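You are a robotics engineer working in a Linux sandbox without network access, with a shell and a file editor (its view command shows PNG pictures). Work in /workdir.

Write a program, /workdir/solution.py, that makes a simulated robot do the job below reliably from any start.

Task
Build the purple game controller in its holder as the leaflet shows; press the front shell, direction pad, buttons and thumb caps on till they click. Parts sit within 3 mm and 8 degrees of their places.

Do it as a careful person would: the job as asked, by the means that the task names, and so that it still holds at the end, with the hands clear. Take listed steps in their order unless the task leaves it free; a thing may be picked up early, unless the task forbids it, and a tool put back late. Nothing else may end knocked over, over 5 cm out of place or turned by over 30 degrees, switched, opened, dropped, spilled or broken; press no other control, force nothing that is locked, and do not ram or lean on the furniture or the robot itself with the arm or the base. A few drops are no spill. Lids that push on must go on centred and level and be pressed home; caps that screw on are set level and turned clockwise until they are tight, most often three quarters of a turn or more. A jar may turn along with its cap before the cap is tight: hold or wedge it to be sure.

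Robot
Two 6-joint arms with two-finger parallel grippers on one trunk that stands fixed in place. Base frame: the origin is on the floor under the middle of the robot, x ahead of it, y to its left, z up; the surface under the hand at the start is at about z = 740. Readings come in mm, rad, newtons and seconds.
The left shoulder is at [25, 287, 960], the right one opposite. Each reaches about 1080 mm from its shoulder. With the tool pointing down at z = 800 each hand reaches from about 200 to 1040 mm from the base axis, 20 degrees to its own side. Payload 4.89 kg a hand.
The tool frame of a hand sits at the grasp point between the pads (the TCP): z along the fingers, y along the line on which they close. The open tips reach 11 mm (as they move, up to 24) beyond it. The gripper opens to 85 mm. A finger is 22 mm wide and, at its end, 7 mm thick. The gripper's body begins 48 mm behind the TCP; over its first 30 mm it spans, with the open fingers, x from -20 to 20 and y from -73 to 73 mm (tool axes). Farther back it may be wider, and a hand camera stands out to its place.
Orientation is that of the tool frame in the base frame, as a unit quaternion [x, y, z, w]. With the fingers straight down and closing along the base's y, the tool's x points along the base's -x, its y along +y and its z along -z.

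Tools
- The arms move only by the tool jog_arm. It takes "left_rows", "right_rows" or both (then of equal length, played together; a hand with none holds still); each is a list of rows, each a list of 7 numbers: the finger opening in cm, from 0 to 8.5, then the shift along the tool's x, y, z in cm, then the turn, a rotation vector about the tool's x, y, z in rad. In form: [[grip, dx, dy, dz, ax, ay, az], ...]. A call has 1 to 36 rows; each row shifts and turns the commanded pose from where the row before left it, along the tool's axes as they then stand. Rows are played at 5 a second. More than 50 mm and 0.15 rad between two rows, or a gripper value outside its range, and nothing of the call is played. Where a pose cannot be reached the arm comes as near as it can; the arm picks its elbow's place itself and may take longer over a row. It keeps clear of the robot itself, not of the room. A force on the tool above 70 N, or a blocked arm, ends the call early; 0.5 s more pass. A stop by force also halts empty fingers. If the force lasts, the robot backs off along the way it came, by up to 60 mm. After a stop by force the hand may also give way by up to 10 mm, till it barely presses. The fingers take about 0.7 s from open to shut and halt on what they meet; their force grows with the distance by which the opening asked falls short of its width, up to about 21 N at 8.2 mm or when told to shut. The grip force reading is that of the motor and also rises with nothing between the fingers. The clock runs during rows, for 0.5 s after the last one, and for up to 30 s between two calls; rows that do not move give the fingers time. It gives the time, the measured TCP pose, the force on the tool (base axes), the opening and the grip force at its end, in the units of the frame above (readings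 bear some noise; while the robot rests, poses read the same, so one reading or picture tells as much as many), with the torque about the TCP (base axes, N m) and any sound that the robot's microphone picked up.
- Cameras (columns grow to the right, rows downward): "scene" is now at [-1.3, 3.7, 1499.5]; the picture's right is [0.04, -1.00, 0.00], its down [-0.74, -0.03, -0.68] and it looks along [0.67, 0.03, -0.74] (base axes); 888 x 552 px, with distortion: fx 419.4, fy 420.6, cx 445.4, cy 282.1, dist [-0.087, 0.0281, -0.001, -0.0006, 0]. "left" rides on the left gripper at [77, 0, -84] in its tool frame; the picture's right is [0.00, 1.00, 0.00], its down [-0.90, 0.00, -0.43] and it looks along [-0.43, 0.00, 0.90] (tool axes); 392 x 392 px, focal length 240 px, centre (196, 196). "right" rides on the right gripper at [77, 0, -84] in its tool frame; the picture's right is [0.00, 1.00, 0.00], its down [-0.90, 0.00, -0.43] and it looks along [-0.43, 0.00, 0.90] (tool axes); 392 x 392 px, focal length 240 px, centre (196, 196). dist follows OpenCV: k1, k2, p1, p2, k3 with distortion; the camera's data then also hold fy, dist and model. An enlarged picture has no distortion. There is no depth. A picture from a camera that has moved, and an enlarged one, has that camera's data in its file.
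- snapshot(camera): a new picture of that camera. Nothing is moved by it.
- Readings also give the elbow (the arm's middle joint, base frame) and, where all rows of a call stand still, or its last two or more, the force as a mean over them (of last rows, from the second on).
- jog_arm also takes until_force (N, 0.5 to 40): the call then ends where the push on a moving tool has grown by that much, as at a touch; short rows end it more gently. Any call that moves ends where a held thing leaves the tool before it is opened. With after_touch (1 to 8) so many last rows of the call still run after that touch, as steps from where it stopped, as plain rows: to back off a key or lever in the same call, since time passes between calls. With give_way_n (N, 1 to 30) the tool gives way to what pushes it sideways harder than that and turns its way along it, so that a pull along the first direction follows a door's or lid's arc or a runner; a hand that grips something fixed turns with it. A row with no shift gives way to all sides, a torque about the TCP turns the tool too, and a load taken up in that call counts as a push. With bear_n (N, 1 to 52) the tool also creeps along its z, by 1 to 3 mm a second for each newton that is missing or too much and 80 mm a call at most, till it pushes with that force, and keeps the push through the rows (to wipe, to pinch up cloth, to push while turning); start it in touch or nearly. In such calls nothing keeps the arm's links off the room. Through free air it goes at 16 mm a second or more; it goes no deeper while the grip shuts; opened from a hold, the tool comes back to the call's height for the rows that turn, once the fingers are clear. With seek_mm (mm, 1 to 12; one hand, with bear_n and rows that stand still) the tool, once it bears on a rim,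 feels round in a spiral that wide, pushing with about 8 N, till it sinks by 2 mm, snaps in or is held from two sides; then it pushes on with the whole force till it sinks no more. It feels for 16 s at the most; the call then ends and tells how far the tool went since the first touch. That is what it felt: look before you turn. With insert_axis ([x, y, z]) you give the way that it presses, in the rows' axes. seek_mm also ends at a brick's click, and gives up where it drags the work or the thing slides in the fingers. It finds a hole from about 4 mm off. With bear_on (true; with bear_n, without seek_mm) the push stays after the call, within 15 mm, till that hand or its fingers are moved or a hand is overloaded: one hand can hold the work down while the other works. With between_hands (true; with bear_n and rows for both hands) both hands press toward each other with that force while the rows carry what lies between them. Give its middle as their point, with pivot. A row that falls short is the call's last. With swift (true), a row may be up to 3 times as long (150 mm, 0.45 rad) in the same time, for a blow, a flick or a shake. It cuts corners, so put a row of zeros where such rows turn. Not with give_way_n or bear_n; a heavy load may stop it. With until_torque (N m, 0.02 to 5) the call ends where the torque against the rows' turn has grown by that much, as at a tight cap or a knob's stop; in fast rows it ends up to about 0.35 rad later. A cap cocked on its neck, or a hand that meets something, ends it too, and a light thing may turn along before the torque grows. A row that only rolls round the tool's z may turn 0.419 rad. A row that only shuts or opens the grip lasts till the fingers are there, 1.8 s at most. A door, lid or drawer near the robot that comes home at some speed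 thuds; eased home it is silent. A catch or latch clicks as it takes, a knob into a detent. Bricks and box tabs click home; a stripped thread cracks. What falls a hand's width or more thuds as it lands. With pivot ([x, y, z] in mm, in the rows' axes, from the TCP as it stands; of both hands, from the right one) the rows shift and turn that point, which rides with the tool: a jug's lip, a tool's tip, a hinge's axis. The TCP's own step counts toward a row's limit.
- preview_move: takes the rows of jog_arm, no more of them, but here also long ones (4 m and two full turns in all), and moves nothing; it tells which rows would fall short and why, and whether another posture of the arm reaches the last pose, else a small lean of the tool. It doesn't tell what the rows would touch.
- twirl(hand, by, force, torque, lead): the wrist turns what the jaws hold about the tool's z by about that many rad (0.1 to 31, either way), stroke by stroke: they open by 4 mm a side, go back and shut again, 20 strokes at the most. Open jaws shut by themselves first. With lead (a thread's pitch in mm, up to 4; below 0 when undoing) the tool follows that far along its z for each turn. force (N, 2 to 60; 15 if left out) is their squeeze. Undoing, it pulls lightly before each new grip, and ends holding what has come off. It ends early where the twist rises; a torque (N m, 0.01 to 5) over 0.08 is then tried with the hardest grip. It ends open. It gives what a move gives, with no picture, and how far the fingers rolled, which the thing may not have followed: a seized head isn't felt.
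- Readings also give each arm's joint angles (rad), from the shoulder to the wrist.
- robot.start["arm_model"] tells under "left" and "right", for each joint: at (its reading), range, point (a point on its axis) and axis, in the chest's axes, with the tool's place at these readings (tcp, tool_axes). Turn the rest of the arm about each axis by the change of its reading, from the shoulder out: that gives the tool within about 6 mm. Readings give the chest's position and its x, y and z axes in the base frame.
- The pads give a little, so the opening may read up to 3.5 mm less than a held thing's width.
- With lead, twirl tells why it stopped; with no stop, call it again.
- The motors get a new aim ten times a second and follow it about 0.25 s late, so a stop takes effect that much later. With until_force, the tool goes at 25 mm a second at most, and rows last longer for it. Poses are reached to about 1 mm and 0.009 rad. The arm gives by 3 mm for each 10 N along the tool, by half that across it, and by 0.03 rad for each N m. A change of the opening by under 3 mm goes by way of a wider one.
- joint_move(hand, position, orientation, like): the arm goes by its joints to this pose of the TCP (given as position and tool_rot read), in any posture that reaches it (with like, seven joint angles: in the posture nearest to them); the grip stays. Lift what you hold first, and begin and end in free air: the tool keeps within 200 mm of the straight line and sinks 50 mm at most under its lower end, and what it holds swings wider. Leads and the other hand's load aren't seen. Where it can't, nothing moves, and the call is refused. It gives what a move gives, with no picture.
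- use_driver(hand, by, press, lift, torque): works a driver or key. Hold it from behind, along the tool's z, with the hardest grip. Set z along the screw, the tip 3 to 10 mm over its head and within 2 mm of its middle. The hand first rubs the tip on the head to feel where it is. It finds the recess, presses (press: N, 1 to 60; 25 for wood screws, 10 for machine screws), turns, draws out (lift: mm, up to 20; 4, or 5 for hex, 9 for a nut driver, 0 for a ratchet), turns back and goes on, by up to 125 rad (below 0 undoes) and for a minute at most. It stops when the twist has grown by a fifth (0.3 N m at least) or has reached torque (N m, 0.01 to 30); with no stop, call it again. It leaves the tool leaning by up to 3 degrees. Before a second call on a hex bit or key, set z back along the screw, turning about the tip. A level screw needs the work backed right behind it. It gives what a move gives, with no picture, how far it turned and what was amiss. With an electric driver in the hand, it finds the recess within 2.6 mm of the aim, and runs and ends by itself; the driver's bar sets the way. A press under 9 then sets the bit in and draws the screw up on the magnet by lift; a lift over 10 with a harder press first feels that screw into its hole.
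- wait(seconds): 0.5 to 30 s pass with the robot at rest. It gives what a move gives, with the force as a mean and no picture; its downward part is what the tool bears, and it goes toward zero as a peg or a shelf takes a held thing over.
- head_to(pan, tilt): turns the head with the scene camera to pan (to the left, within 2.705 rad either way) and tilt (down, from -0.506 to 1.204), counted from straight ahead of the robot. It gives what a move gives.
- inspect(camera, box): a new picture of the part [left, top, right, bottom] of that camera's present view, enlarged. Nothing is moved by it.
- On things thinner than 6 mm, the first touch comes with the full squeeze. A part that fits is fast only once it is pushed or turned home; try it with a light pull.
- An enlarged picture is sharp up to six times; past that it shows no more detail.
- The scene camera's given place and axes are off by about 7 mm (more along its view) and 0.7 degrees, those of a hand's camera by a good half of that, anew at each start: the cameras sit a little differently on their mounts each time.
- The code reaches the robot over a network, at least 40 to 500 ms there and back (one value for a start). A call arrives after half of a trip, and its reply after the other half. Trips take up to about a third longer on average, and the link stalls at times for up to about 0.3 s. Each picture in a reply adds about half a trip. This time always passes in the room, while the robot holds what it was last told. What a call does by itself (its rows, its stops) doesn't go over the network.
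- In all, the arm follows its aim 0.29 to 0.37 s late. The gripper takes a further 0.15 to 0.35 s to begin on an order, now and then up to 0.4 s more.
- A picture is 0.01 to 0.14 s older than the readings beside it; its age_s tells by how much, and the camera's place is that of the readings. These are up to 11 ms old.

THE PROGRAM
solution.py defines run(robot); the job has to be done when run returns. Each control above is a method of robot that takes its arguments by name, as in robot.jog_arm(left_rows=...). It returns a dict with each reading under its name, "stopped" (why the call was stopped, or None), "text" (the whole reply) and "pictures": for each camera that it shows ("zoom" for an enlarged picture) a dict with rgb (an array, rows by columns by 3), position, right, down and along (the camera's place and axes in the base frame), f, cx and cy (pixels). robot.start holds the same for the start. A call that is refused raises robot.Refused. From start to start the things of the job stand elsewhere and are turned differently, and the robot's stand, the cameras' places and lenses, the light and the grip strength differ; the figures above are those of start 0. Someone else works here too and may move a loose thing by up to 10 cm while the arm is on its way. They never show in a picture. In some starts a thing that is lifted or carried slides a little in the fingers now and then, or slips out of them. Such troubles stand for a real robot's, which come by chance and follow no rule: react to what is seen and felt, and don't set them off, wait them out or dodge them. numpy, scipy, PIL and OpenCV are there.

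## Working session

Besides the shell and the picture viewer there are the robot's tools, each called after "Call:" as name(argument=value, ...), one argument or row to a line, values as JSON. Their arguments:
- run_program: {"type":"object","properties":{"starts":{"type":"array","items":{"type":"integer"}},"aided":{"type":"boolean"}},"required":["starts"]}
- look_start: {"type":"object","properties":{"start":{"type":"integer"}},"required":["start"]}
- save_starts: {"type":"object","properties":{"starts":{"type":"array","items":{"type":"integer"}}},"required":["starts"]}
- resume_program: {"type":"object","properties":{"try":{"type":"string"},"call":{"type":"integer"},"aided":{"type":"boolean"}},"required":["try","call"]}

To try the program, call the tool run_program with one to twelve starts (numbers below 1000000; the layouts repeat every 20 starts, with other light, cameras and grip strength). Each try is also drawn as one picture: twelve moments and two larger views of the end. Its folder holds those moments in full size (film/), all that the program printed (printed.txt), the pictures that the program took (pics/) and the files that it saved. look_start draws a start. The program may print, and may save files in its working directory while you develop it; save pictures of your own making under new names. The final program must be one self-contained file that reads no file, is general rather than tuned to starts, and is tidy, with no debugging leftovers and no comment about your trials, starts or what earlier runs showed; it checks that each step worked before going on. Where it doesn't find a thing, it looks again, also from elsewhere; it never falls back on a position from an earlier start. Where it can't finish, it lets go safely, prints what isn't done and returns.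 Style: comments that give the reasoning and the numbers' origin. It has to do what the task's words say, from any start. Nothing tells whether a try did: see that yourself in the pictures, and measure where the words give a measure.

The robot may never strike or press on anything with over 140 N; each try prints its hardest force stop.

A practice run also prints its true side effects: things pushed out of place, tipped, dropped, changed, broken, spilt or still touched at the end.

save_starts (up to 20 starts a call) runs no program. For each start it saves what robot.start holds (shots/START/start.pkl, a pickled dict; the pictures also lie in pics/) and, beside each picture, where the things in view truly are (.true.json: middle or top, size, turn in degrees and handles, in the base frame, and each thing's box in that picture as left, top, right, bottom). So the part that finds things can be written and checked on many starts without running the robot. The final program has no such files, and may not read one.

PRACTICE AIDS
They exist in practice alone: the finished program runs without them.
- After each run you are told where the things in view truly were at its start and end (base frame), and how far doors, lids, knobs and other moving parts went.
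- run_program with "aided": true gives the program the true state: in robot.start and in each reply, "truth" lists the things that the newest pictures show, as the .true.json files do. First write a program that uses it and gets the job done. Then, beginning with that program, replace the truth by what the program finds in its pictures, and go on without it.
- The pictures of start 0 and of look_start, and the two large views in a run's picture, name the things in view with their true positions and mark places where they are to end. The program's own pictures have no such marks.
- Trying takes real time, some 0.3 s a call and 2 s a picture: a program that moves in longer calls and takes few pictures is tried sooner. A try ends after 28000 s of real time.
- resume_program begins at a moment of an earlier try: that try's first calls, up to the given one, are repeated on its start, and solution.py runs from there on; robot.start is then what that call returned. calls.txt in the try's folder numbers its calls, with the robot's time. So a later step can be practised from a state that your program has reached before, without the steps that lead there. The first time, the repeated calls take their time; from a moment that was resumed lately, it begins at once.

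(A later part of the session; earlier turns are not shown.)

View /workdir/runs/024_start59/film.png

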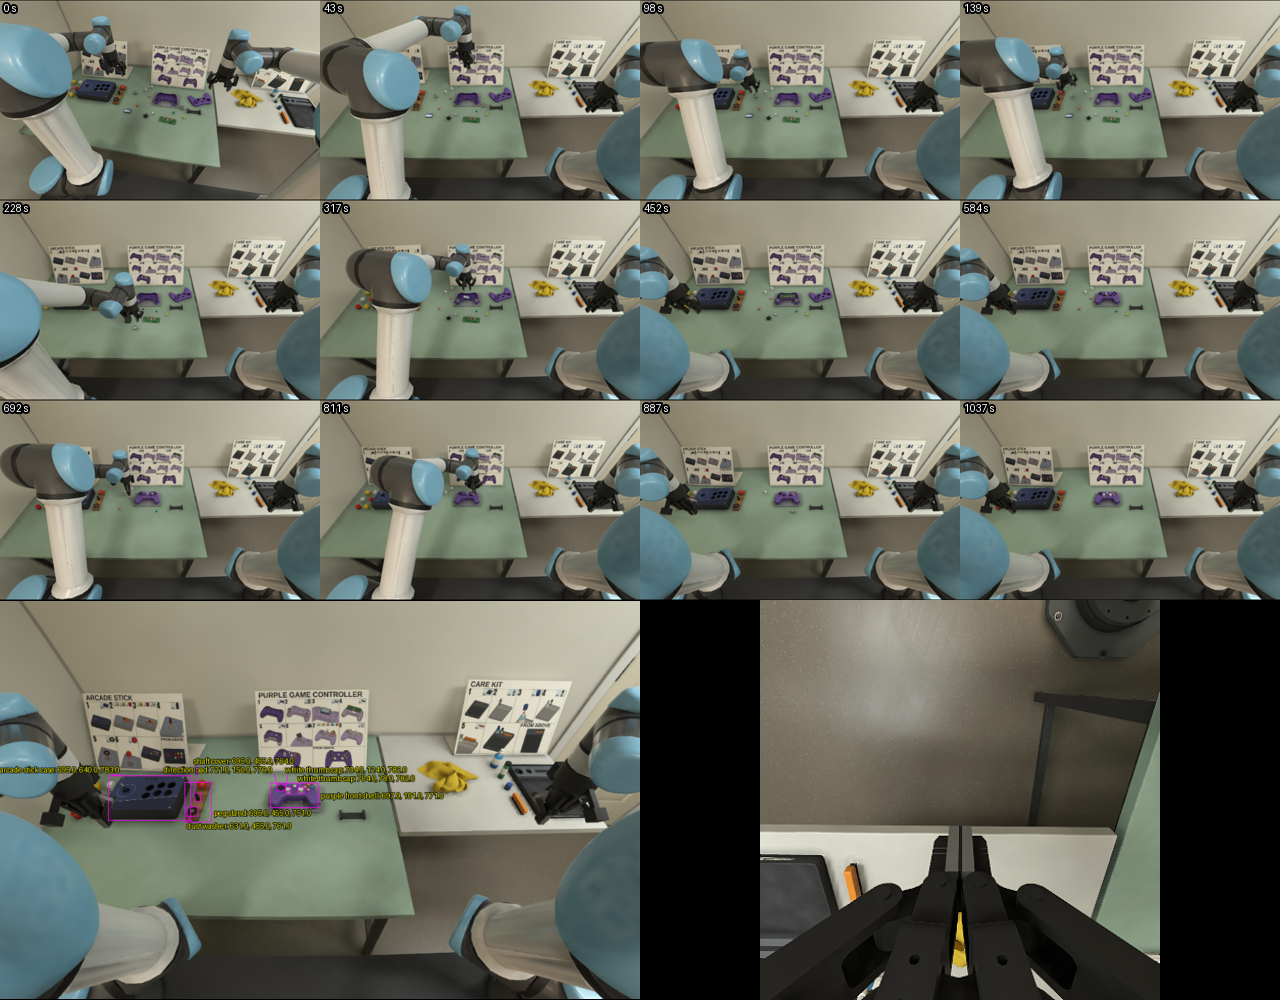

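```bash
cd /workdir && wc -l src/*.py && cat src/a_base.py src/b_shapes.py
```

```text
   83 src/a_base.py
  227 src/b_shapes.py
  243 src/c_vision.py
  184 src/d_arm.py
   76 src/e_calib.py
  142 src/f_survey.py
  118 src/g_parts.py
  195 src/h_bench.py
  368 src/i_job.py
 1636 total
"""Builds the purple game controller in its holder, in the order of the leaflet.

The head camera finds the parts. Each hand camera is calibrated on the holder and then measures a
part on the table, in the fingers and in its place, by laying the edges of a model over the picture.
Every approach is guarded by force, and every step is checked before the next one begins.

Lengths are in mm, angles in rad, forces in N. A pose is a 4 x 4 matrix in the base frame. A part's
own frame has its origin under its middle, x to the right and y to the top of the leaflet's view
"from above", and z up. The sizes of the parts were measured in calibrated hand camera pictures.
"""
import itertools
from contextlib import suppress
from dataclasses import dataclass, field, replace

import cv2
import numpy as np
from scipy import ndimage
from scipy.interpolate import CubicSpline
from scipy.spatial.transform import Rotation

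TABLE = 740.0
UP = np.array([0.0, 0.0, 1.0])
DEG = np.pi / 180


# ---------------------------------------------------------------------------------------- geometry

def shift(x=0.0, y=0.0, z=0.0):
    pose = np.eye(4)
    pose[:3, 3] = x, y, z
    return pose


def turn(x=0.0, y=0.0, z=0.0):
    pose = np.eye(4)
    pose[:3, :3] = Rotation.from_rotvec([x, y, z]).as_matrix()
    return pose


def frame(position, axes):
    pose = shift(*position)
    pose[:3, :3] = axes[:3, :3]
    return pose


def inverse(pose):
    return frame(-pose[:3, 3] @ pose[:3, :3], pose.T)


def apply(pose, points):
    return np.asarray(points, float) @ pose[:3, :3].T + pose[:3, 3]


def rotvec(pose):
    return Rotation.from_matrix(pose[:3, :3]).as_rotvec()


def heading(pose):
    """The turn about the vertical that is left of a pose once its tilt is taken out."""
    return np.arctan2(pose[1, 0] - pose[0, 1], pose[0, 0] + pose[1, 1])


def tilt(pose):
    return np.arccos(np.clip(pose[2, 2], -1, 1))


def wrap(angle, period=2 * np.pi):
    return (angle + period / 2) % period - period / 2


def length(vectors):
    return np.linalg.norm(vectors, axis=-1)


def unit(vectors):
    return vectors / np.maximum(length(vectors), 1e-9)[..., None]


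def apart(a, b):
    """The level distance of two poses."""
    return length(a[:2, 3] - b[:2, 3])


# ------------------------------------------------------------------------------ models of the parts

# An edge sample: its place, its direction, the side that is "out", the normals of the two faces
# that meet there, whether it also shows inside the silhouette, and the mix of red, green and blue
# that grows outward across it (all zero where any change of colour will do).
EDGE = np.dtype([("at", float, 3), ("along", float, 3), ("out", float, 3), ("faces", float, (2, 3)),
                 ("crease", bool), ("mix", float, 3)])
ANY = (0, 0, 0)
DARK_INSIDE = (0.58, 0.58, 0.58)
PURPLE_INSIDE = (-0.6, 2.0, -1.4)
PALE_INSIDE = (-1.2, 0, 0)


def samples(at, along, out, face_a, face_b, crease, mix):
    edges = np.zeros(len(at), EDGE)
    edges["at"], edges["along"], edges["out"] = at, along, out
    edges["faces"][:, 0], edges["faces"][:, 1] = face_a, face_b
    edges["crease"], edges["mix"] = crease, mix
    return edges


def between(a, b, spacing):
    count = max(1, round(length(b - a) / spacing))
    return a + (b - a) * ((np.arange(count) + 0.5) / count)[:, None]


def circle(radius, x=0.0, y=0.0, sides=32):
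    angles = np.arange(sides) * 2 * np.pi / sides
    return radius / np.cos(np.pi / sides) * np.c_[np.cos(angles), np.sin(angles)] + (x, y)


def rectangle(half_x, half_y, x=0.0, y=0.0):
    return np.array([(1, -1), (1, 1), (-1, 1), (-1, -1)]) * (half_x, half_y) + (x, y)


def cross(arm, half_width, x=0.0, y=0.0):
    corners = np.array([arm - 1j * half_width, arm + 1j * half_width, half_width * (1 + 1j)])
    corners = np.concatenate([corners * 1j ** k for k in range(4)])
    return np.c_[corners.real + x, corners.imag + y]


def sides_of(outline):
    """Corners, side directions and outward normals of a counterclockwise outline."""
    corners = np.c_[outline, np.zeros(len(outline))]
    along = unit(np.roll(corners, -1, 0) - corners)
    return corners, along, np.cross(along, UP)


def body(outline, profile, creases=(), spacing=1.5, mix=ANY):
    """The edges of an outline that is swept along a profile of (inset, z) from bottom to top."""
    corners, along, out = sides_of(outline)
    before = np.roll(out, 1, 0)
    mitre = (out + before) / (1 + (out * before).sum(1))[:, None]
    rings = [corners - inset * mitre + z * UP for inset, z in profile]
    walls = [unit(out * rise + UP * inset) for inset, rise in np.diff(profile, axis=0)]
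    faces = [0 * out - UP] + walls + [0 * out + UP]
    edges = []
    for (k, ring), i in itertools.product(enumerate(rings), range(len(corners))):
        below, above = faces[k][i], faces[k + 1][i]
        at = between(ring[i], ring[(i + 1) % len(ring)], spacing)
        edges.append(samples(at, along[i], below + above, below, above, k in creases, mix))
        if k < len(walls) and length(rings[k + 1][i] - ring[i]) > spacing:
            end, beside = rings[k + 1][i], walls[k][i - 1]
            edges.append(samples(between(ring[i], end, spacing), unit(end - ring[i]),
                                 above + beside, above, beside, False, mix))
    return np.concatenate(edges)


def mark(outline, z, mix, spacing=1.5, wall=0):
    """The edges of a figure on a level face. With a wall below it that faces out (1) or into a
    hole (-1), only the stretch that hides this wall counts: there the contrast is certain."""
    corners, along, out = sides_of(outline)
    ends = np.roll(corners, -1, 0)
    return np.concatenate([samples(between(a, b, spacing) + z * UP, t, n, UP,
                                   wall * n if wall else UP, not wall, mix)
                           for a, b, t, n in zip(corners, ends, along, out)])


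def shell_outline(inset=0.0):
    """The outline that both shells share: a spline through points of its right half."""
    half = np.array([(0, -10.9), (10, -10.9), (19.8, -11.0), (27.7, -11.5), (35.0, -13.7),
                     (41.0, -19.3), (46.4, -27.7), (51.7, -39.6), (58.6, -48.6), (67.3, -51.1),
                     (75.2, -48.5), (80.9, -40.6), (82.7, -29.8), (82.0, -14.9), (79.8, 3.0),
                     (76.4, 20.8), (72.9, 33.6), (68.5, 42.7), (61.5, 48.7), (53.5, 51.6),
                     (45.5, 52.1), (37.5, 52.0), (30.4, 50.3), (23.6, 48.0), (17.8, 47.4),
                     (10, 47.1), (0, 47.1)])
    points = np.vstack([half, half[-2::-1] * (-1, 1)])
    run = np.r_[0, np.cumsum(length(np.diff(points, axis=0)))]
    spline, steps = CubicSpline(run / run[-1], points, bc_type="periodic"), np.arange(200) / 200
    return spline(steps) + inset * unit(spline(steps, 1))[:, ::-1] * (-1, 1)


@dataclass(eq=False)
class Shape:
    edges: np.ndarray
    outline: np.ndarray      # seen from above
    height: float
    period: float            # the turn after which it looks the same; 0 for a round part
    solids: tuple = ()       # what hides its own edges: (x, y, half x, half y or None, z0, z1)
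    patches: tuple = ()      # what colours it shows: (colour, points)

    @property
    def radius(self):
        return length(self.outline).max()

    @property
    def large(self):
        return self.radius > 50

    @property
    def middle(self):
        return UP * self.height / 2

    def contains(self, points):
        inside = np.zeros(points.shape[:-1], bool)
        for x, y, half_x, half_y, low, high in self.solids:
            dx, dy, z = points[..., 0] - x, points[..., 1] - y, points[..., 2]
            within = (np.hypot(dx, dy) < half_x if half_y is None
                      else (abs(dx) < half_x) & (abs(dy) < half_y))
            inside |= within & (z > low) & (z < high)
        return inside


def patch(colour, outline, z):
    return colour, np.c_[outline, np.full(len(outline), z)]


# Holes in the front shell; the colours are those of the leaflet's view from above.
BUTTON_HOLES = {"white": (0, 30.1), "yellow": (36.5, 24.1), "pink": (49, 11.6),
                "teal": (61.5, 24.1), "orange": (49, 36.6)}
STICK_HOLES = ((-23, 6.6), (23, 6.6))
PAD_HOLE = (-49, 24.1)
MOTOR_RINGS = ((-65, -29), (65, -29))
LEDGE = 22.8     # the back shell's rim, on which the front shell comes to sit, over the table
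LIP = 26.3       # the top of the raised lip inside that rim
SHELL = 15.8     # the height of the front shell


def holder_shape():
    """The back shell with its rim, posts and battery bay; its frame lies on the table below it."""
    edges = [mark(shell_outline(), LEDGE, PURPLE_INSIDE, 3, wall=1)]
    for side in (-1, 1):
        edges += [mark(circle(3.65, side * 48.05, y, 12), 18.6, PALE_INSIDE, 2, wall=-1) for y in (5, 31)]
        edges += [mark(rectangle(1.25, 17.3, side * 24.05, 18), 12.3, PALE_INSIDE, 3, wall=-1)]
    patches = [patch("purple", shell_outline(2.5)[::5], LEDGE + 1),
               patch("grey black", rectangle(25, 8, 0, -45), 5)]
    return Shape(np.concatenate(edges), rectangle(98.4, 64.2, 0, 2.8), LIP, 2 * np.pi, patches=patches)


def front_shape():
    holes = ([circle(6.3, *at, sides=24) for at in BUTTON_HOLES.values()]
             + [circle(11.4, *at, sides=40) for at in STICK_HOLES] + [cross(14.3, 4.83, *PAD_HOLE)])
    foot = mark(shell_outline(0.3)[::2], 0, PURPLE_INSIDE, 6, wall=-1)
    edges = [mark(hole, SHELL, DARK_INSIDE, wall=-1) for hole in holes] + [foot]
    patches = [patch("purple", shell_outline(6)[::5], SHELL)]
    return Shape(np.concatenate(edges), shell_outline(), SHELL, 2 * np.pi, patches=patches)


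def board_shape():
    outline = rectangle(56, 21)
    edges = [body(outline, [(0, 0), (0, 1.7)], spacing=4),
             mark(rectangle(8, 6.95, 0, -4.95), 4.2, ANY, 2.5, wall=1),        # metal can
             mark(rectangle(5, 4.6, -25, 13.5), 2.7, ANY, 2.5, wall=1)]        # chip
    edges += [mark(circle(3.86, x, 13.05, 16), 2.0, PALE_INSIDE) for x in (-48, 48)]   # gold rings
    edges += [mark(circle(1.44, x, y, 6), 4.25, DARK_INSIDE) for x, y in            # switches
              ((0, 12.05), (-40, 6.05), (-49, -2.9), (36.5, 6.05), (52, 6.05), (49, -6.45))]
    edges += [mark(rectangle(6.67, 6.6, x, -11.4), 12.7, ANY, 2.5) for x in (-23, 23)]   # sticks
    solids = [solid for x in (-23, 23) for solid in
              ((x, -11.4, 6.5, 6.5, 1.7, 12.5), (x - 1, -10, 9, 11.5, 1.9, 10))]
    green = np.array([(x, 18) for x in (-38, -14, -7, 7, 15, 25, 35)]
                     + [(x, -15) for x in (-50, -42, 0, 38, 50)] + [(15, 10), (25, 10), (-12, 8)])
    return Shape(np.concatenate(edges), outline, 20, 2 * np.pi, solids, [patch("green", green, 1.7)])


def battery_shape():
    outline = rectangle(21.95, 13.95)
    edges = [body(outline, [(0.4, 0), (0, 0.6), (0, 8.1), (0.5, 8.8)], spacing=2),
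             mark(rectangle(20.1, 8.4, 0, -3.6), 9, PALE_INSIDE, 2)]
    patches = [patch("blue", np.array([(x, 9.5) for x in (2, 7, 12, 17)]), 9),
               patch("white", rectangle(18.5, 7, 0, -3.6), 9)]
    return Shape(np.concatenate(edges), outline, 9, 2 * np.pi, patches=patches)


def motor_shape():
    """A can with a black band at its foot and a half-moon weight on its +y side."""
    angles = np.linspace(0, np.pi, 10)
    weight = np.vstack([9.95 * np.c_[np.cos(angles), np.sin(angles)], (-2.7, -2), (2.7, -2)])
    edges = [body(circle(10.95), [(1.4, 0), (0, 1.2), (0, 4.5), (0, 18), (0.7, 18.7)], (1, 2, 3)),
             body(weight, [(0, 19.9), (0, 24.55)], (0, 1), spacing=1)]
    solids = [(0, 0, 10.3, None, 0.3, 18.1), (0, 3, 8, 3, 20.3, 24.1), (0, 4, 5.5, None, 20.3, 24.1)]
    return Shape(np.concatenate(edges), circle(11), 24.6, 2 * np.pi, solids,
                 [patch("grey black white table", circle(5, sides=8), 8)])


def pad_shape():
    """Like a button, it has a wide bevel at its foot and a narrow one at its top."""
    outline = cross(14, 4.4)
    edges = body(outline, [(1.4, 0), (0, 1.55), (0, 13), (0.8, 14)], spacing=1.2)
    solids = [(0, 0, 13.5, 4, 1.4, 13.2), (0, 0, 4, 13.5, 1.4, 13.2)]
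    return Shape(edges, outline, 14, np.pi / 2, solids, [patch("black", cross(10, 1.5), 14)])


def button_shape(colour):
    edges = body(circle(5.95), [(1.35, 0), (0, 1.65), (0, 12.9), (0.25, 13.45), (0.95, 14)], spacing=0.8)
    return Shape(edges, circle(6), 14, 0, patches=[patch(colour, circle(3, sides=8), 14)])


def cap_shape():
    """A skirt, a neck and a head."""
    edges = body(circle(10.15), [(0, 0), (0, 1.2), (1.95, 4.4), (4.3, 6.1), (6.05, 7.7), (6.1, 10.9),
                                 (1.15, 12.2), (0.7, 13.2), (0.7, 18.05), (1.65, 19.05)], (0,))
    solids = [(0, 0, 8.9, None, 12.5, 18.4), (0, 0, 9, None, 0.3, 2.5), (0, 0, 3.6, None, 2, 14),
              (0, 0, 7.4, None, 2, 4.6)]
    return Shape(edges, circle(10), 19, 0, solids, [patch("white", circle(6.5, sides=8), 19)])


HOLDER, FRONT, BOARD, BATTERY = holder_shape(), front_shape(), board_shape(), battery_shape()
MOTOR, PAD, CAP = motor_shape(), pad_shape(), cap_shape()
BUTTONS = {colour: button_shape(colour) for colour in BUTTON_HOLES}
REVERSIBLE = (PAD, *BUTTONS.values())      # their two ends differ only by half a mm of bevel
# How high the empty back shell stands: (outline, height, the wall's thickness or FILLED).
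HOLDER_WALLS = ([(HOLDER.outline, 5, cv2.FILLED), (shell_outline(), 8, cv2.FILLED),
                 (rectangle(24, 16, 0, 18), 13, 3), (shell_outline(2), LIP, 5)]
                + [(circle(3.7, x, y), 21, cv2.FILLED) for x in (-48, 48) for y in (5, 31)]
                + [(circle(12.7, *at), 21, 2) for at in MOTOR_RINGS])
```

```bash
cd /workdir && cat src/h_bench.py
```

```text
# ---------------------------------------------------------------------------- where the things are

SPARE = 10       # the fingers open by this much more than the part is wide
# A true fit has a support of 0.7 to 0.95, less if the part is half hidden; one on something else, up to 0.45.
SURE, LIKELY, DOUBTFUL = 0.66, 0.52, 0.43


class Bench:
    """Knows where the holder and the parts are, and looks again where it does not."""

    def __init__(self, robot):
        self.link = Link(robot)
        self.arms = [Arm(self.link, side) for side in ("left", "right")]
        self.arm = self.arms[0]      # the one at work; the other is parked
        self.parts = leaflet()
        self.tumbled = set()         # the kinds of parts of which one may not be right side up
        self.holder = None
        self.correction = np.eye(4)  # of the head camera's pose
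        self.survey = self.first_survey = None

    def use(self, arm):
        if arm is not self.arm:
            self.arm.park()
        self.arm = arm
        return arm

    def get_bearings(self):
        """Finds the holder, calibrates both hand cameras on it, and by it the head camera."""
        for arm in self.arms:
            arm.park()
        self.link("head_to", pan=0.0, tilt=0.85)
        tiles = pictures_from_head(self.link)
        survey = Survey(tiles)
        seen = best_of(survey.find(HOLDER))
        for arm in self.arms:
            if seen.support < 0.25:
                seen = best_of(Survey(pictures_from_hand(self.use(arm))).find(HOLDER))
        if seen.support < 0.25:
            raise Trouble("the holder with the back shell is not in sight")
        self.holder = seen.pose
        for arm in reversed(self.arms):
            self.holder = calibrate_hand(self.use(arm), self.holder)
        seen = locate(survey.view, HOLDER, turned(self.holder, HOLDER, 5 * DEG), 70)
        seen = fit([survey.view], HOLDER, seen.pose, np.array([20, 20, 10, 0.008, 0.008, 0.1]), reach=3)
        self.correction = self.holder @ inverse(seen.pose)
        self.survey = self.first_survey = Survey(tiles, self.correction)
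        self.take_stock(self.survey)
        return True

    def over_holder(self, points):
        return (abs(apply(inverse(self.holder), points)[..., :2] - (0, 2.8)) < (100, 66)).all(-1)

    def relief(self):
        """How high the work in the holder stands, in cells of 1 mm round its middle. All walls are
        made 1.5 mm thicker and given a slope of 4 to 1, so that being near one counts too."""
        walls = HOLDER_WALLS + [(part.shape.outline + part.place, part.seated + part.shape.height, cv2.FILLED)
                                for part in self.parts if part.done]
        heights = np.zeros((140, 200), np.float32)
        for outline, height, thickness in sorted(walls, key=lambda wall: wall[1]):
            cv2.drawContours(heights, [np.int32(outline + (100, 70))], 0, height, thickness)
        cone = -4 * np.maximum(np.hypot(*np.mgrid[-10:11, -10:11]) - 1.5, 0)
        return ndimage.grey_dilation(heights, structure=cone)

    def clearance(self, tools, openings):
        """How near the hand comes to other things at each of the poses. Loose parts are at most
        26 high; tall things are taken to rise as the leaflets lean, by 1.7 mm a mm."""
        points = np.array([apply(tool, hand_outline(opening)) for tool, opening in zip(tools, openings)])
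        heights = points[..., 2] - TABLE
        rooms = self.survey.room(points) + np.maximum(heights - 26, 0) / 1.7
        over = self.over_holder(points)
        columns, rows = np.int32(apply(inverse(self.holder), points[over])[:, :2] + (100, 70)).T
        rooms[over] = heights[over] - self.relief()[rows, columns] + 2
        return rooms.min(1)

    def take_stock(self, survey):
        """Gives each loose part its place. The better of two fits on one spot has it. Of two like
        parts the earlier counts as missing, so that a fallen one is sought before work goes on."""
        loose = [part for part in reversed(self.parts) if not part.done]
        taken = survey.silhouette(HOLDER, self.holder, 0)
        fits = [(one, shape) for shape in {part.shape for part in loose}
                for one in survey.find(shape, ~taken)]
        for part in loose:
            part.pose = None
        for one, shape in sorted(fits, key=lambda pair: -pair[0].support):
            part = next((part for part in loose if part.shape is shape and part.pose is None), None)
            if part and one.support > 0.2 and not taken[survey.cells(apply(one.pose, shape.middle))]:
                part.pose = one.pose
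                taken |= survey.silhouette(shape, one.pose, 2)

    def look_over_table(self, arm):
        """A new survey with that arm's camera, or with the head's if no arm is given."""
        if arm:
            survey = Survey(pictures_from_hand(self.use(arm)))
        else:
            self.arm.park()
            survey = self.survey = Survey(pictures_from_head(self.link), self.correction)
        self.take_stock(survey)
        return survey

    def others(self, part):
        return [other for other in self.parts if other is not part and other.pose is not None]

    def suspects(self, survey, part):
        """Where a fallen part may be: at blobs of its colour that no other part explains, first at
        those that were not there in the beginning. For each it gives places of the part's middle
        along the line of sight, since on the holder it may lie at any height."""
        shape, free = part.shape, np.ones_like(survey.bare)
        for other in self.others(part):
            if not other.shape.large:
                free &= ~survey.silhouette(other.shape, other.pose, 1)
        if survey is self.survey:
            new = length(blur(survey.tones - self.first_survey.tones, 1)) > 0.13
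            new = blur(new, 2.5) > 0.7               # a thing that was only nudged leaves thin fringes
        else:
            new = survey.silhouette(HOLDER, self.holder, 10)
        count = 1 + part.missed
        spots = [*survey.spots(shape, free & new)[:6 * count], *survey.lone_spots(shape, free)[:2 * count]]
        for spot in (spot for k, spot in enumerate(spots) if all(length(spot - other) > 9 for other in spots[:k])):
            ray = np.array([survey.view.on_level(survey.view.project(spot), TABLE + z) for z in (20, 32, 45)])
            yield np.vstack([spot, ray[self.over_holder(ray)]])

    def measure(self, part, grasp):
        """A close look from above the grasp: someone may have moved the part meanwhile."""
        shape = part.shape
        self.arm.opening = grasp.width + SPARE
        self.arm.travel(at_height(grasp.tool, max(part.pose[2, 3] + 60, TABLE + 72)))
        view = self.arm.look(part.centre, 2 * shape.radius + 30)
        level = shift(*part.pose[:2, 3], TABLE)
        seen = locate(view, shape, turned(level, shape), 10 + shape.radius / 4)
        if shape.large:
            propped = locate_propped([view], shape, part.pose)
            if propped.support > seen.support + 0.1 or propped.pose[2, 3] > TABLE + 2:
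                seen = best_of([seen, propped])
        if seen.support > SURE:
            part.pose = seen.pose
            return True
        return seen.support > SURE / 2 and self.examine(part, [apply(seen.pose, shape.middle)])

    def look_from(self, point, size, leans, merit):
        """A picture from the clear side whose line of sight has the most merit."""
        arm = self.arm
        poses = [facing(point, yaw * DEG, lean * DEG, 175)
                 for yaw in range(-120, 121, 15) for lean in leans]
        poses = [pose for pose in poses if arm.reaches(pose)]
        if not poses:
            raise Trouble("it lies out of reach")
        merits = [merit((pose @ MOUNT)[:3, 2]) - abs(heading(pose @ DOWN)) / 20 + min(room - 5, 0) / 10
                  for pose, room in zip(poses, self.clearance(poses, [85] * len(poses)))]
        arm.opening = 85
        arm.travel(poses[np.argmax(merits)])
        return arm.look(point, size)

    def look_round(self, shape, middles):
        """Finds a part, however it lies, from two pictures taken from different sides. A third
        one, as square to its axis as can be, shows which end is the top."""
        point = np.mean(middles, axis=0)
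        size = 2 * shape.radius + 45 + length(middles[-1] - middles[0])
        first = self.look_from(point, size, [0], lambda sight: -abs(sight[1] + 0.28))
        second = self.look_from(point, size, [0], lambda sight: min(length(sight - first.camera[:3, 2]), 0.55))
        views = [first, second]
        if shape.large:
            flat = best_of(locate(first, shape, turned(shift(*middle - shape.middle), shape), 45)
                           for middle in middles)
            seen = locate_propped(views, shape, flat.pose)
        else:
            seen = locate_fallen(views, shape, middles)
            if seen.support > DOUBTFUL:
                axis, point = seen.pose[:3, 2], apply(seen.pose, shape.middle)
                views.append(self.look_from(point, 2 * shape.radius + 25, [0, -25],
                                            lambda sight: -abs(sight @ axis) - sight[2] / 5))
                seen = either_end_up(views, shape, seen.pose)
        return seen

    def examine(self, part, middles):
        """Looks for a part with its middle near one of these points; tells whether it is there."""
        shape, point = part.shape, np.mean(middles, axis=0)
        arms = [arm for arm in self.arms if arm.reaches(facing(point, 0, 0, 175))]
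        if not arms:
            return False
        self.use(max(arms, key=lambda arm: arm.sign * point[1] + 150 * (arm is self.arm)))
        seen = self.look_round(shape, middles)
        if DOUBTFUL < seen.support < SURE:           # it may have rolled between the pictures
            seen = self.look_round(shape, [apply(seen.pose, shape.middle)])
        pose, point = seen.pose, apply(seen.pose, shape.middle)
        if seen.support < LIKELY or any(length(point - other.centre) < 7
                                        for other in self.others(part) if not other.shape.large):
            return False
        if shape in REVERSIBLE and pose[:3, 2] @ part.top < -0.7:    # here memory is the better guide
            pose = end_for_end(pose, shape)
        if tilt(pose) < 5 * DEG and not shape.large:
            pose = shift(*point - shape.middle) @ turn(z=heading(pose))
        part.pose, part.top = pose, pose[:3, 2]
        return True
```

```bash
cd /workdir && cat src/i_job.py
```

```text
# ------------------------------------------------------------------------------------------ the job

TRIES = 16       # for each part; turning one over takes two or three of them
# Where a part that met a rim is offered next, in the tool's axes. The places have 0.5 mm of play,
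# and the camera is least sure along the tool's x, the way it looks.
SECOND_TRIES = [(0.6, 0), (-0.6, 0), (0, 0.7), (0, -0.7), (1.2, 0), (-1.2, 0),
                (0.8, 0.8), (-0.8, -0.8), (0.8, -0.8), (-0.8, 0.8)]


class Job(Bench):
    def __init__(self, robot):
        super().__init__(robot)
        self.front = next(part for part in self.parts if part.shape is FRONT)
        self.grasp = None

    # ------------------------------------------------------------------------------------- finding

    def find(self, part):
        """Looks where the part was last seen, then over the table with one camera after another."""
        if part.pose is not None and not self.uncover(part) and self.confirm(part):
            return True
        for arm in (None, *self.arms):
            survey = self.look_over_table(arm)
            if self.uncover(part):
                survey = self.look_over_table(arm)
            if self.confirm(part) or any(self.examine(part, middles)
                                         for middles in self.suspects(survey, part)):
                return True
        part.pose, part.missed = None, part.missed + 1
        if part.missed > 2:
            raise Hopeless(f"{part.name}: nowhere to be seen")
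        return False

    def confirm(self, part):
        """Goes to where a part should lie and measures it; tells whether it is there."""
        if part.pose is None:
            return False
        if part.shape in self.tumbled or self.over_holder(part.centre):
            return self.examine(part, [part.centre])
        arm, grasp = self.plan(part)
        return arm is not None and self.use(arm) and self.measure(part, grasp)

    def uncover(self, part):
        """Lays the board or the front shell aside if it lies on something that may be this part."""
        for cover in self.others(part):
            if cover.shape.radius > max(50, part.shape.radius) and not cover.done:
                under = self.survey.silhouette(cover.shape, cover.pose, 0)
                if part.pose is None:
                    suspect = part.shape not in self.tumbled
                else:
                    suspect = under[self.survey.cells(part.pose[:3, 3])]
                if suspect and self.confirm(cover) and cover.pose[2, 3] > TABLE + 2:
                    self.pick(cover)
                    self.set_down()
                    return True
        return False

    # ------------------------------------------------------------------- picking up and putting down

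    def seat_for(self, arm, grasp):
        """The seat that this arm reaches with this grasp and the least turn, if there is one."""
        def tool(seat):
            return self.holder @ seat @ inverse(grasp.held)

        seats = [seat for seat in grasp.part.seats() if grasp.lean is None and arm.reaches(tool(seat))]
        return min(seats, key=lambda seat: abs(heading(tool(seat) @ DOWN)), default=None)

    def plan(self, part, loyalty=1):
        """Chooses arm and grasp: above all with room for the fingers, then one that gets the part
        to its seat or rights it, then the arm that is at work already, with little turning."""
        self.survey.erase(part.shape, part.pose)
        grasps, options = grasps_for(part), []
        rooms = self.clearance([grasp.tool for grasp in grasps], [grasp.width + SPARE for grasp in grasps])
        for grasp, room in zip(grasps, rooms):
            tool = grasp.tool
            merit = 2 * min(room - 2, 0) + min(room, 8) / 4 - abs(heading(tool @ DOWN)) / 2
            merit -= abs(apply(grasp.held, part.shape.middle)[0]) / 4 * (grasp.lean == 0)
            merit -= 20 * sum(apart(tool, tried) < 8 and abs(tool[:3, 1] @ tried[:3, 1]) > 0.92
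                              for tried in part.blocked)
            for arm in filter(lambda arm: arm.reaches(tool), self.arms):
                useful = bool(grasp.lean) or self.seat_for(arm, grasp) is not None
                options.append((merit + 5 * useful + loyalty * (arm is self.arm)
                                + min(arm.sign * tool[1, 3] + 100, 0) / 50, arm, grasp))
        return max(options, key=lambda option: option[0], default=(0, None, None))[1:]

    def pick(self, part):
        arm, grasp = self.plan(part, loyalty=4)      # the hand that has measured it knows it best
        if arm is None:
            raise Trouble("no hand can grip it as it lies")
        goal = grasp.tool
        near = goal @ shift(z=-max(part.shape.height - part.tips, 15 * (grasp.lean is not None)) - 12)
        self.use(arm).opening = grasp.width + SPARE
        if apart(arm.pose, goal) > 25:
            arm.travel(at_height(near, CRUISE))
        arm.move(at_height(near, max(arm.pose[2, 3], near[2, 3])), near)
        part.blocked.append(goal)
        try:
            arm.lower(goal @ shift(z=-1))
        except Touch:                # beside a part in a hollow the tips stop early; 3 mm of it will do
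            top = apply(part.pose, part.shape.edges["at"])[:, 2].max()
            tips = apply(arm.pose, fingertip(arm.opening) * UP)[2]
            if tips > top - 3 or not self.over_holder(part.centre):
                raise
            goal = arm.pose @ shift(z=-1)
        arm.trim(goal)
        held = inverse(arm.pose) @ part.pose
        grasp.held = shift(y=grasp.held[1, 3] - held[1, 3]) @ held       # the fingers centre it
        arm.grip(max(grasp.width - 12, 0))
        self.check_grasp(grasp, within=3)
        part.blocked.pop()
        self.grasp, part.pose, part.felt = grasp, None, False
        arm.move(shift(z=16) @ arm.pose, step=4)     # slowly, as it may have lain on something

    def check_grasp(self, grasp, within):
        """Measures the part between the fingers; it may have slid or slipped out."""
        arm, shape = self.arm, grasp.part.shape
        if abs(arm.width - grasp.width) > 3:
            raise Trouble(f"the fingers stand at {arm.width:.1f} mm, not at its {grasp.width:.1f} mm")
        if grasp.lean is None:
            view = arm.look(apply(arm.pose @ grasp.held, shape.middle), 2 * shape.radius + 20)
            seen = fit([view], shape, view.tool @ grasp.held, IN_FINGERS, view.tool)
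            held = inverse(view.tool) @ seen.pose
            if seen.support < 0.33 or length(held[:3, 3] - grasp.held[:3, 3]) > within:
                raise Trouble("it does not sit in the fingers as it should")
            grasp.held = held

    def set_down(self):
        """Puts the held part on a new, bare spot that both arms reach, turned as in the leaflet."""
        arm, grasp, shape = self.arm, self.grasp, self.grasp.part.shape
        spots = np.array(list(itertools.product(range(420, 760, 20), range(-200, 201, 20), [TABLE])))
        merits = (np.minimum(self.survey.room(spots) - shape.radius, 45)
                  + np.minimum(length((spots - arm.pose[:3, 3])[:, :2]) - 2 * shape.radius, 0)
                  - length(spots - self.holder[:3, 3]) / 30)
        leaning = DOWN @ turn(y=grasp.lean or 0)
        points = np.vstack([apply(grasp.held, shape.edges["at"]), hand_outline(grasp.width)])
        leaning = shift(*-apply(leaning @ grasp.held, shape.middle)[:2],
                        -apply(leaning, points)[:, 2].min()) @ leaning
        choices = list(itertools.product(np.argsort(-merits)[:12], np.arange(-180, 180, 15) * DEG))
        tools = [shift(*spots[k]) @ turn(z=yaw) @ leaning for k, yaw in choices]
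        rooms = self.clearance(tools, [grasp.width + SPARE] * len(tools))
        keyed = grasp.lean is None and shape.period > np.pi
        goal = tools[np.argmax([100 * arm.reaches(tool) + merits[k] / 4 + min(room, 15) - abs(yaw)
                                - 3 * keyed * abs(heading(inverse(self.holder) @ tool @ grasp.held))
                                for (k, yaw), tool, room in zip(choices, tools, rooms)])]
        arm.travel(shift(z=40) @ goal, step=25)
        with suppress(Touch):
            arm.lower(shift(z=5) @ goal)
            arm.move(shift(z=-3) @ goal, step=1, until_force=3)
        if arm.pose[2, 3] > goal[2, 3] + 12:
            self.survey.bare &= ~self.survey.silhouette(shape, goal @ grasp.held, 30)
            raise Trouble("the spot to put it down on is no longer bare")
        self.release()
        arm.rise()
        self.survey.bare &= ~self.survey.silhouette(shape, grasp.part.pose, 0)

    def release(self):
        part, pose = self.grasp.part, self.arm.pose @ self.grasp.held
        if self.grasp.lean is not None:
            self.tumbled.add(part.shape)
        part.pose, part.top, self.grasp = pose, pose[:3, 2], None
        self.arm.grip(self.arm.width + 7)

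    def let_go(self):
        """Frees and raises the hand; what it still holds goes back on the table."""
        arm = self.arm
        if self.grasp and arm.width > arm.opening + 3:
            self.set_down()
        elif self.grasp:
            self.tumbled.add(self.grasp.part.shape)
            self.grasp = None
            self.link("wait", seconds=3)             # what has fallen may still be rolling
        if arm.pose[2, 3] < CRUISE - 5:
            if arm.width > 3:
                arm.grip(min(max(arm.opening, arm.width + 4), 85))
            arm.rise()

    # ------------------------------------------------------------------------------------- fitting

    def check_holder(self, point=LEDGE * UP, size=200):
        """The controller has some play between the holder's pegs, so it is measured anew. A large
        part in the fingers hides too much of it; then the last measure stands."""
        shape, raised = (FRONT, self.front.seats()[0]) if self.front.done else (HOLDER, np.eye(4))
        view, pose = self.arm.look(apply(self.holder, point), size), self.holder @ raised
        seen = fit([view], shape, pose, np.array([1, 1, 1e-3, 1e-5, 1e-5, 0.005]), reach=2)
        if seen.support < SURE:      # something may have pushed it
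            pushed = locate(view, shape, turned(pose, shape, 9 * DEG), 7)
            seen = pushed if pushed.support > seen.support + 0.1 else seen
        if seen.support > DOUBTFUL:
            self.holder = seen.pose @ inverse(raised)

    def insert(self, part, seat):
        arm, grasp = self.arm, self.grasp

        def height():
            return (arm.pose @ grasp.held)[2, 3] - TABLE

        arm.travel(at_height(self.holder @ seat @ inverse(grasp.held), CRUISE), step=25)
        self.check_grasp(grasp, within=0.9)
        if self.front.done:
            self.check_holder((*part.place, part.entry), 90)
        else:
            self.check_holder()
        above = at_height(self.holder @ seat, TABLE + part.entry + 3.5) @ inverse(grasp.held)
        arm.move(at_height(above, arm.pose[2, 3]), shift(z=18) @ above)
        arm.lower(shift(z=2) @ above)
        for offset in [(0, 0)] + SECOND_TRIES:
            arm.aim(above @ shift(*offset), apply(grasp.held, (*part.middle, 0)))
            arm.bear(3, depth=height() - part.release)
            if part.inside < height() < part.entry - 0.5:
                arm.bear(4, depth=height() - part.release)
            if height() < part.inside:
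                self.release()
                arm.rise()
                return
            arm.trim(at_height(arm.pose, above[2, 3]))
            self.check_grasp(grasp, within=1.2)
        self.tumbled.add(part.shape)
        self.set_down()
        arm.travel(upright((*self.holder[:2, 3], CRUISE), 0))
        self.check_holder()
        raise Trouble("it does not sink into its place")

    def askew(self, part):
        """How far a part is turned from the nearest of its seats."""
        period = part.shape.period
        return wrap(heading(inverse(self.holder) @ part.pose), period) if period else 0.0

    def sunk(self, part):
        """Whether it lies in its place, well within the 3 mm and 8 degrees that are allowed. Only a
        motor can be turned there."""
        off = inverse(self.holder @ part.seats()[0]) @ part.pose
        askew = 0 if part.shape is MOTOR else abs(self.askew(part))
        return length(off[:3, 3]) < 2 and max(askew, tilt(off)) < 5 * DEG

    def check_seated(self, part):
        arm, seat = self.arm, part.seats()[0]
        if apart(arm.pose, self.holder @ seat) > 25:
            arm.travel(upright((*(self.holder @ seat)[:2, 3], CRUISE), 0))
        self.check_holder()
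        pose = self.holder @ seat
        view = arm.look(apply(pose, part.shape.middle), 2 * part.shape.radius + 25)
        seen = locate(view, part.shape, turned(pose, part.shape), 4)
        part.pose = seen.pose if seen.support > LIKELY else pose
        if seen.support < LIKELY or not self.sunk(part):
            raise Trouble("it does not sit in its place")

    def straighten(self, part):
        """Turns a motor that has twisted as it dropped into its ring. The shell's lip keeps the
        fingers to the top 2 mm of its can; that is enough to turn it."""
        arm, askew = self.arm, np.clip(self.askew(part), -1.6, 1.6)
        goal = upright((*part.pose[:2, 3], TABLE + LIP + fingertip(part.width)), askew / 2)
        arm.opening = part.width + 7
        arm.travel(shift(z=20) @ goal)
        arm.lower(shift(z=2) @ goal)
        arm.trim(goal)
        arm.grip(part.width - 12)
        arm.trim(arm.pose @ turn(z=askew))
        arm.grip(part.width + 7)
        arm.rise()

    def lay_straight(self, part):
        for _ in range(4):
            self.check_seated(part)
            if abs(self.askew(part)) < 4.5 * DEG or part.shape is not MOTOR:
                return
            self.straighten(part)
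        raise Trouble("it cannot be turned straight")

    def press(self, part, known_clicks=0):
        """Presses with the shut fingertips, harder step by step, and tells whether the part has
        clicked. The height at which they bear tells whether it is down."""
        arm, self.link.part = self.arm, part
        top = apply(self.holder @ part.seats()[0], (*part.middle, part.shape.height))
        yaw = np.clip(heading(arm.pose @ DOWN), -1.6, 1.6)
        # On the shell the fingers stand crosswise: lengthwise they would wedge between the caps.
        if part is self.front:
            top = apply(self.holder, (0, 12, top[2] - TABLE))
            yaw += wrap(heading(self.holder) - yaw, np.pi)
        above = upright(top + (fingertip(0) + 6) * UP, yaw)
        arm.rise()
        arm.opening = 0
        arm.travel(at_height(above, TABLE + 92))
        arm.grip(0)
        arm.lower(above)
        arm.trim(above)
        for number, force in enumerate(part.forces):
            arm.bear(force, depth=0 if number else 6, hold=5)
            proud = arm.pose[2, 3] - fingertip(0) - top[2]
            if number and part.clicks > known_clicks or not -3 < proud < 4.5:
                break
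        arm.rise()
        part.felt = -2 < proud < 2.4
        if not part.felt:
            raise Trouble(f"the fingertips bear {proud:+.1f} mm from where its top should be")
        return part.clicks > known_clicks

    def press_home(self, part):
        """Upside down, the pad or a button sinks in just as well but never clicks; it is taken out."""
        if not self.press(part):
            if part.shape in REVERSIBLE and not self.link.pops:
                part.pose = end_for_end(self.holder @ part.seats()[0], part.shape)
                self.pick(part)
                self.set_down()
            raise Trouble("it has not clicked")

    def mend(self):
        """After a pop, presses on what may have come off till something clicks again: first on
        the front shell, then on the other parts, the latest first. Tells whether all is fast."""
        if self.link.pops:
            fixed = [part for part in self.parts if part.clicks and part.forces]
            any(self.press(part, part.clicks) for part in fixed[:1] + fixed[:0:-1])
            self.link.pops -= 1
        return not self.link.pops

    def fit_part(self, part):
        """One try. What has clicked is never pulled at. What is nowhere to be seen may have dropped
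        into its place; the check at the end tells."""
        if not self.mend():
            return False
        self.link.part = part
        if not (part.clicks or part.felt) and self.find(part) and not self.sunk(part):
            self.pick(part)
            seat = self.seat_for(self.arm, self.grasp)
            if seat is None:         # it had fallen over, or this arm cannot take it there
                self.set_down()
                return False
            self.insert(part, seat)
        if part.forces:
            self.press_home(part)
        else:
            self.lay_straight(part)
        part.pose, part.done = self.holder @ part.seats()[0], True
        return True

    def persist(self, name, step, *arguments):
        """Tries a step till it has worked. A picture that shows nothing of use makes the sums fail;
        that too is worth another try."""
        for _ in range(TRIES):
            try:
                self.let_go()
                if step(*arguments):
                    print(f"{name}: done")
                    return
            except (Trouble, ValueError, cv2.error) as trouble:
                print(f"{name}: {trouble}")
        raise Hopeless(f"{name}: not done in {TRIES} tries")

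    def build(self):
        self.persist("finding the holder", self.get_bearings)
        for part in self.parts:
            self.persist(part.name, self.fit_part, part)
        self.persist("making sure that nothing has come off", self.mend)

    def withdraw(self):
        self.arm.park()
        return True


def run(robot):
    job = Job(robot)
    try:
        job.build()
    except Hopeless as reason:
        print(f"Stopped. {reason}.")
        print("Not fitted:", ", ".join(part.name for part in job.parts if not part.done) or "nothing")
    finally:
        with suppress(Hopeless):
            job.persist("taking the hands away", job.withdraw)
```

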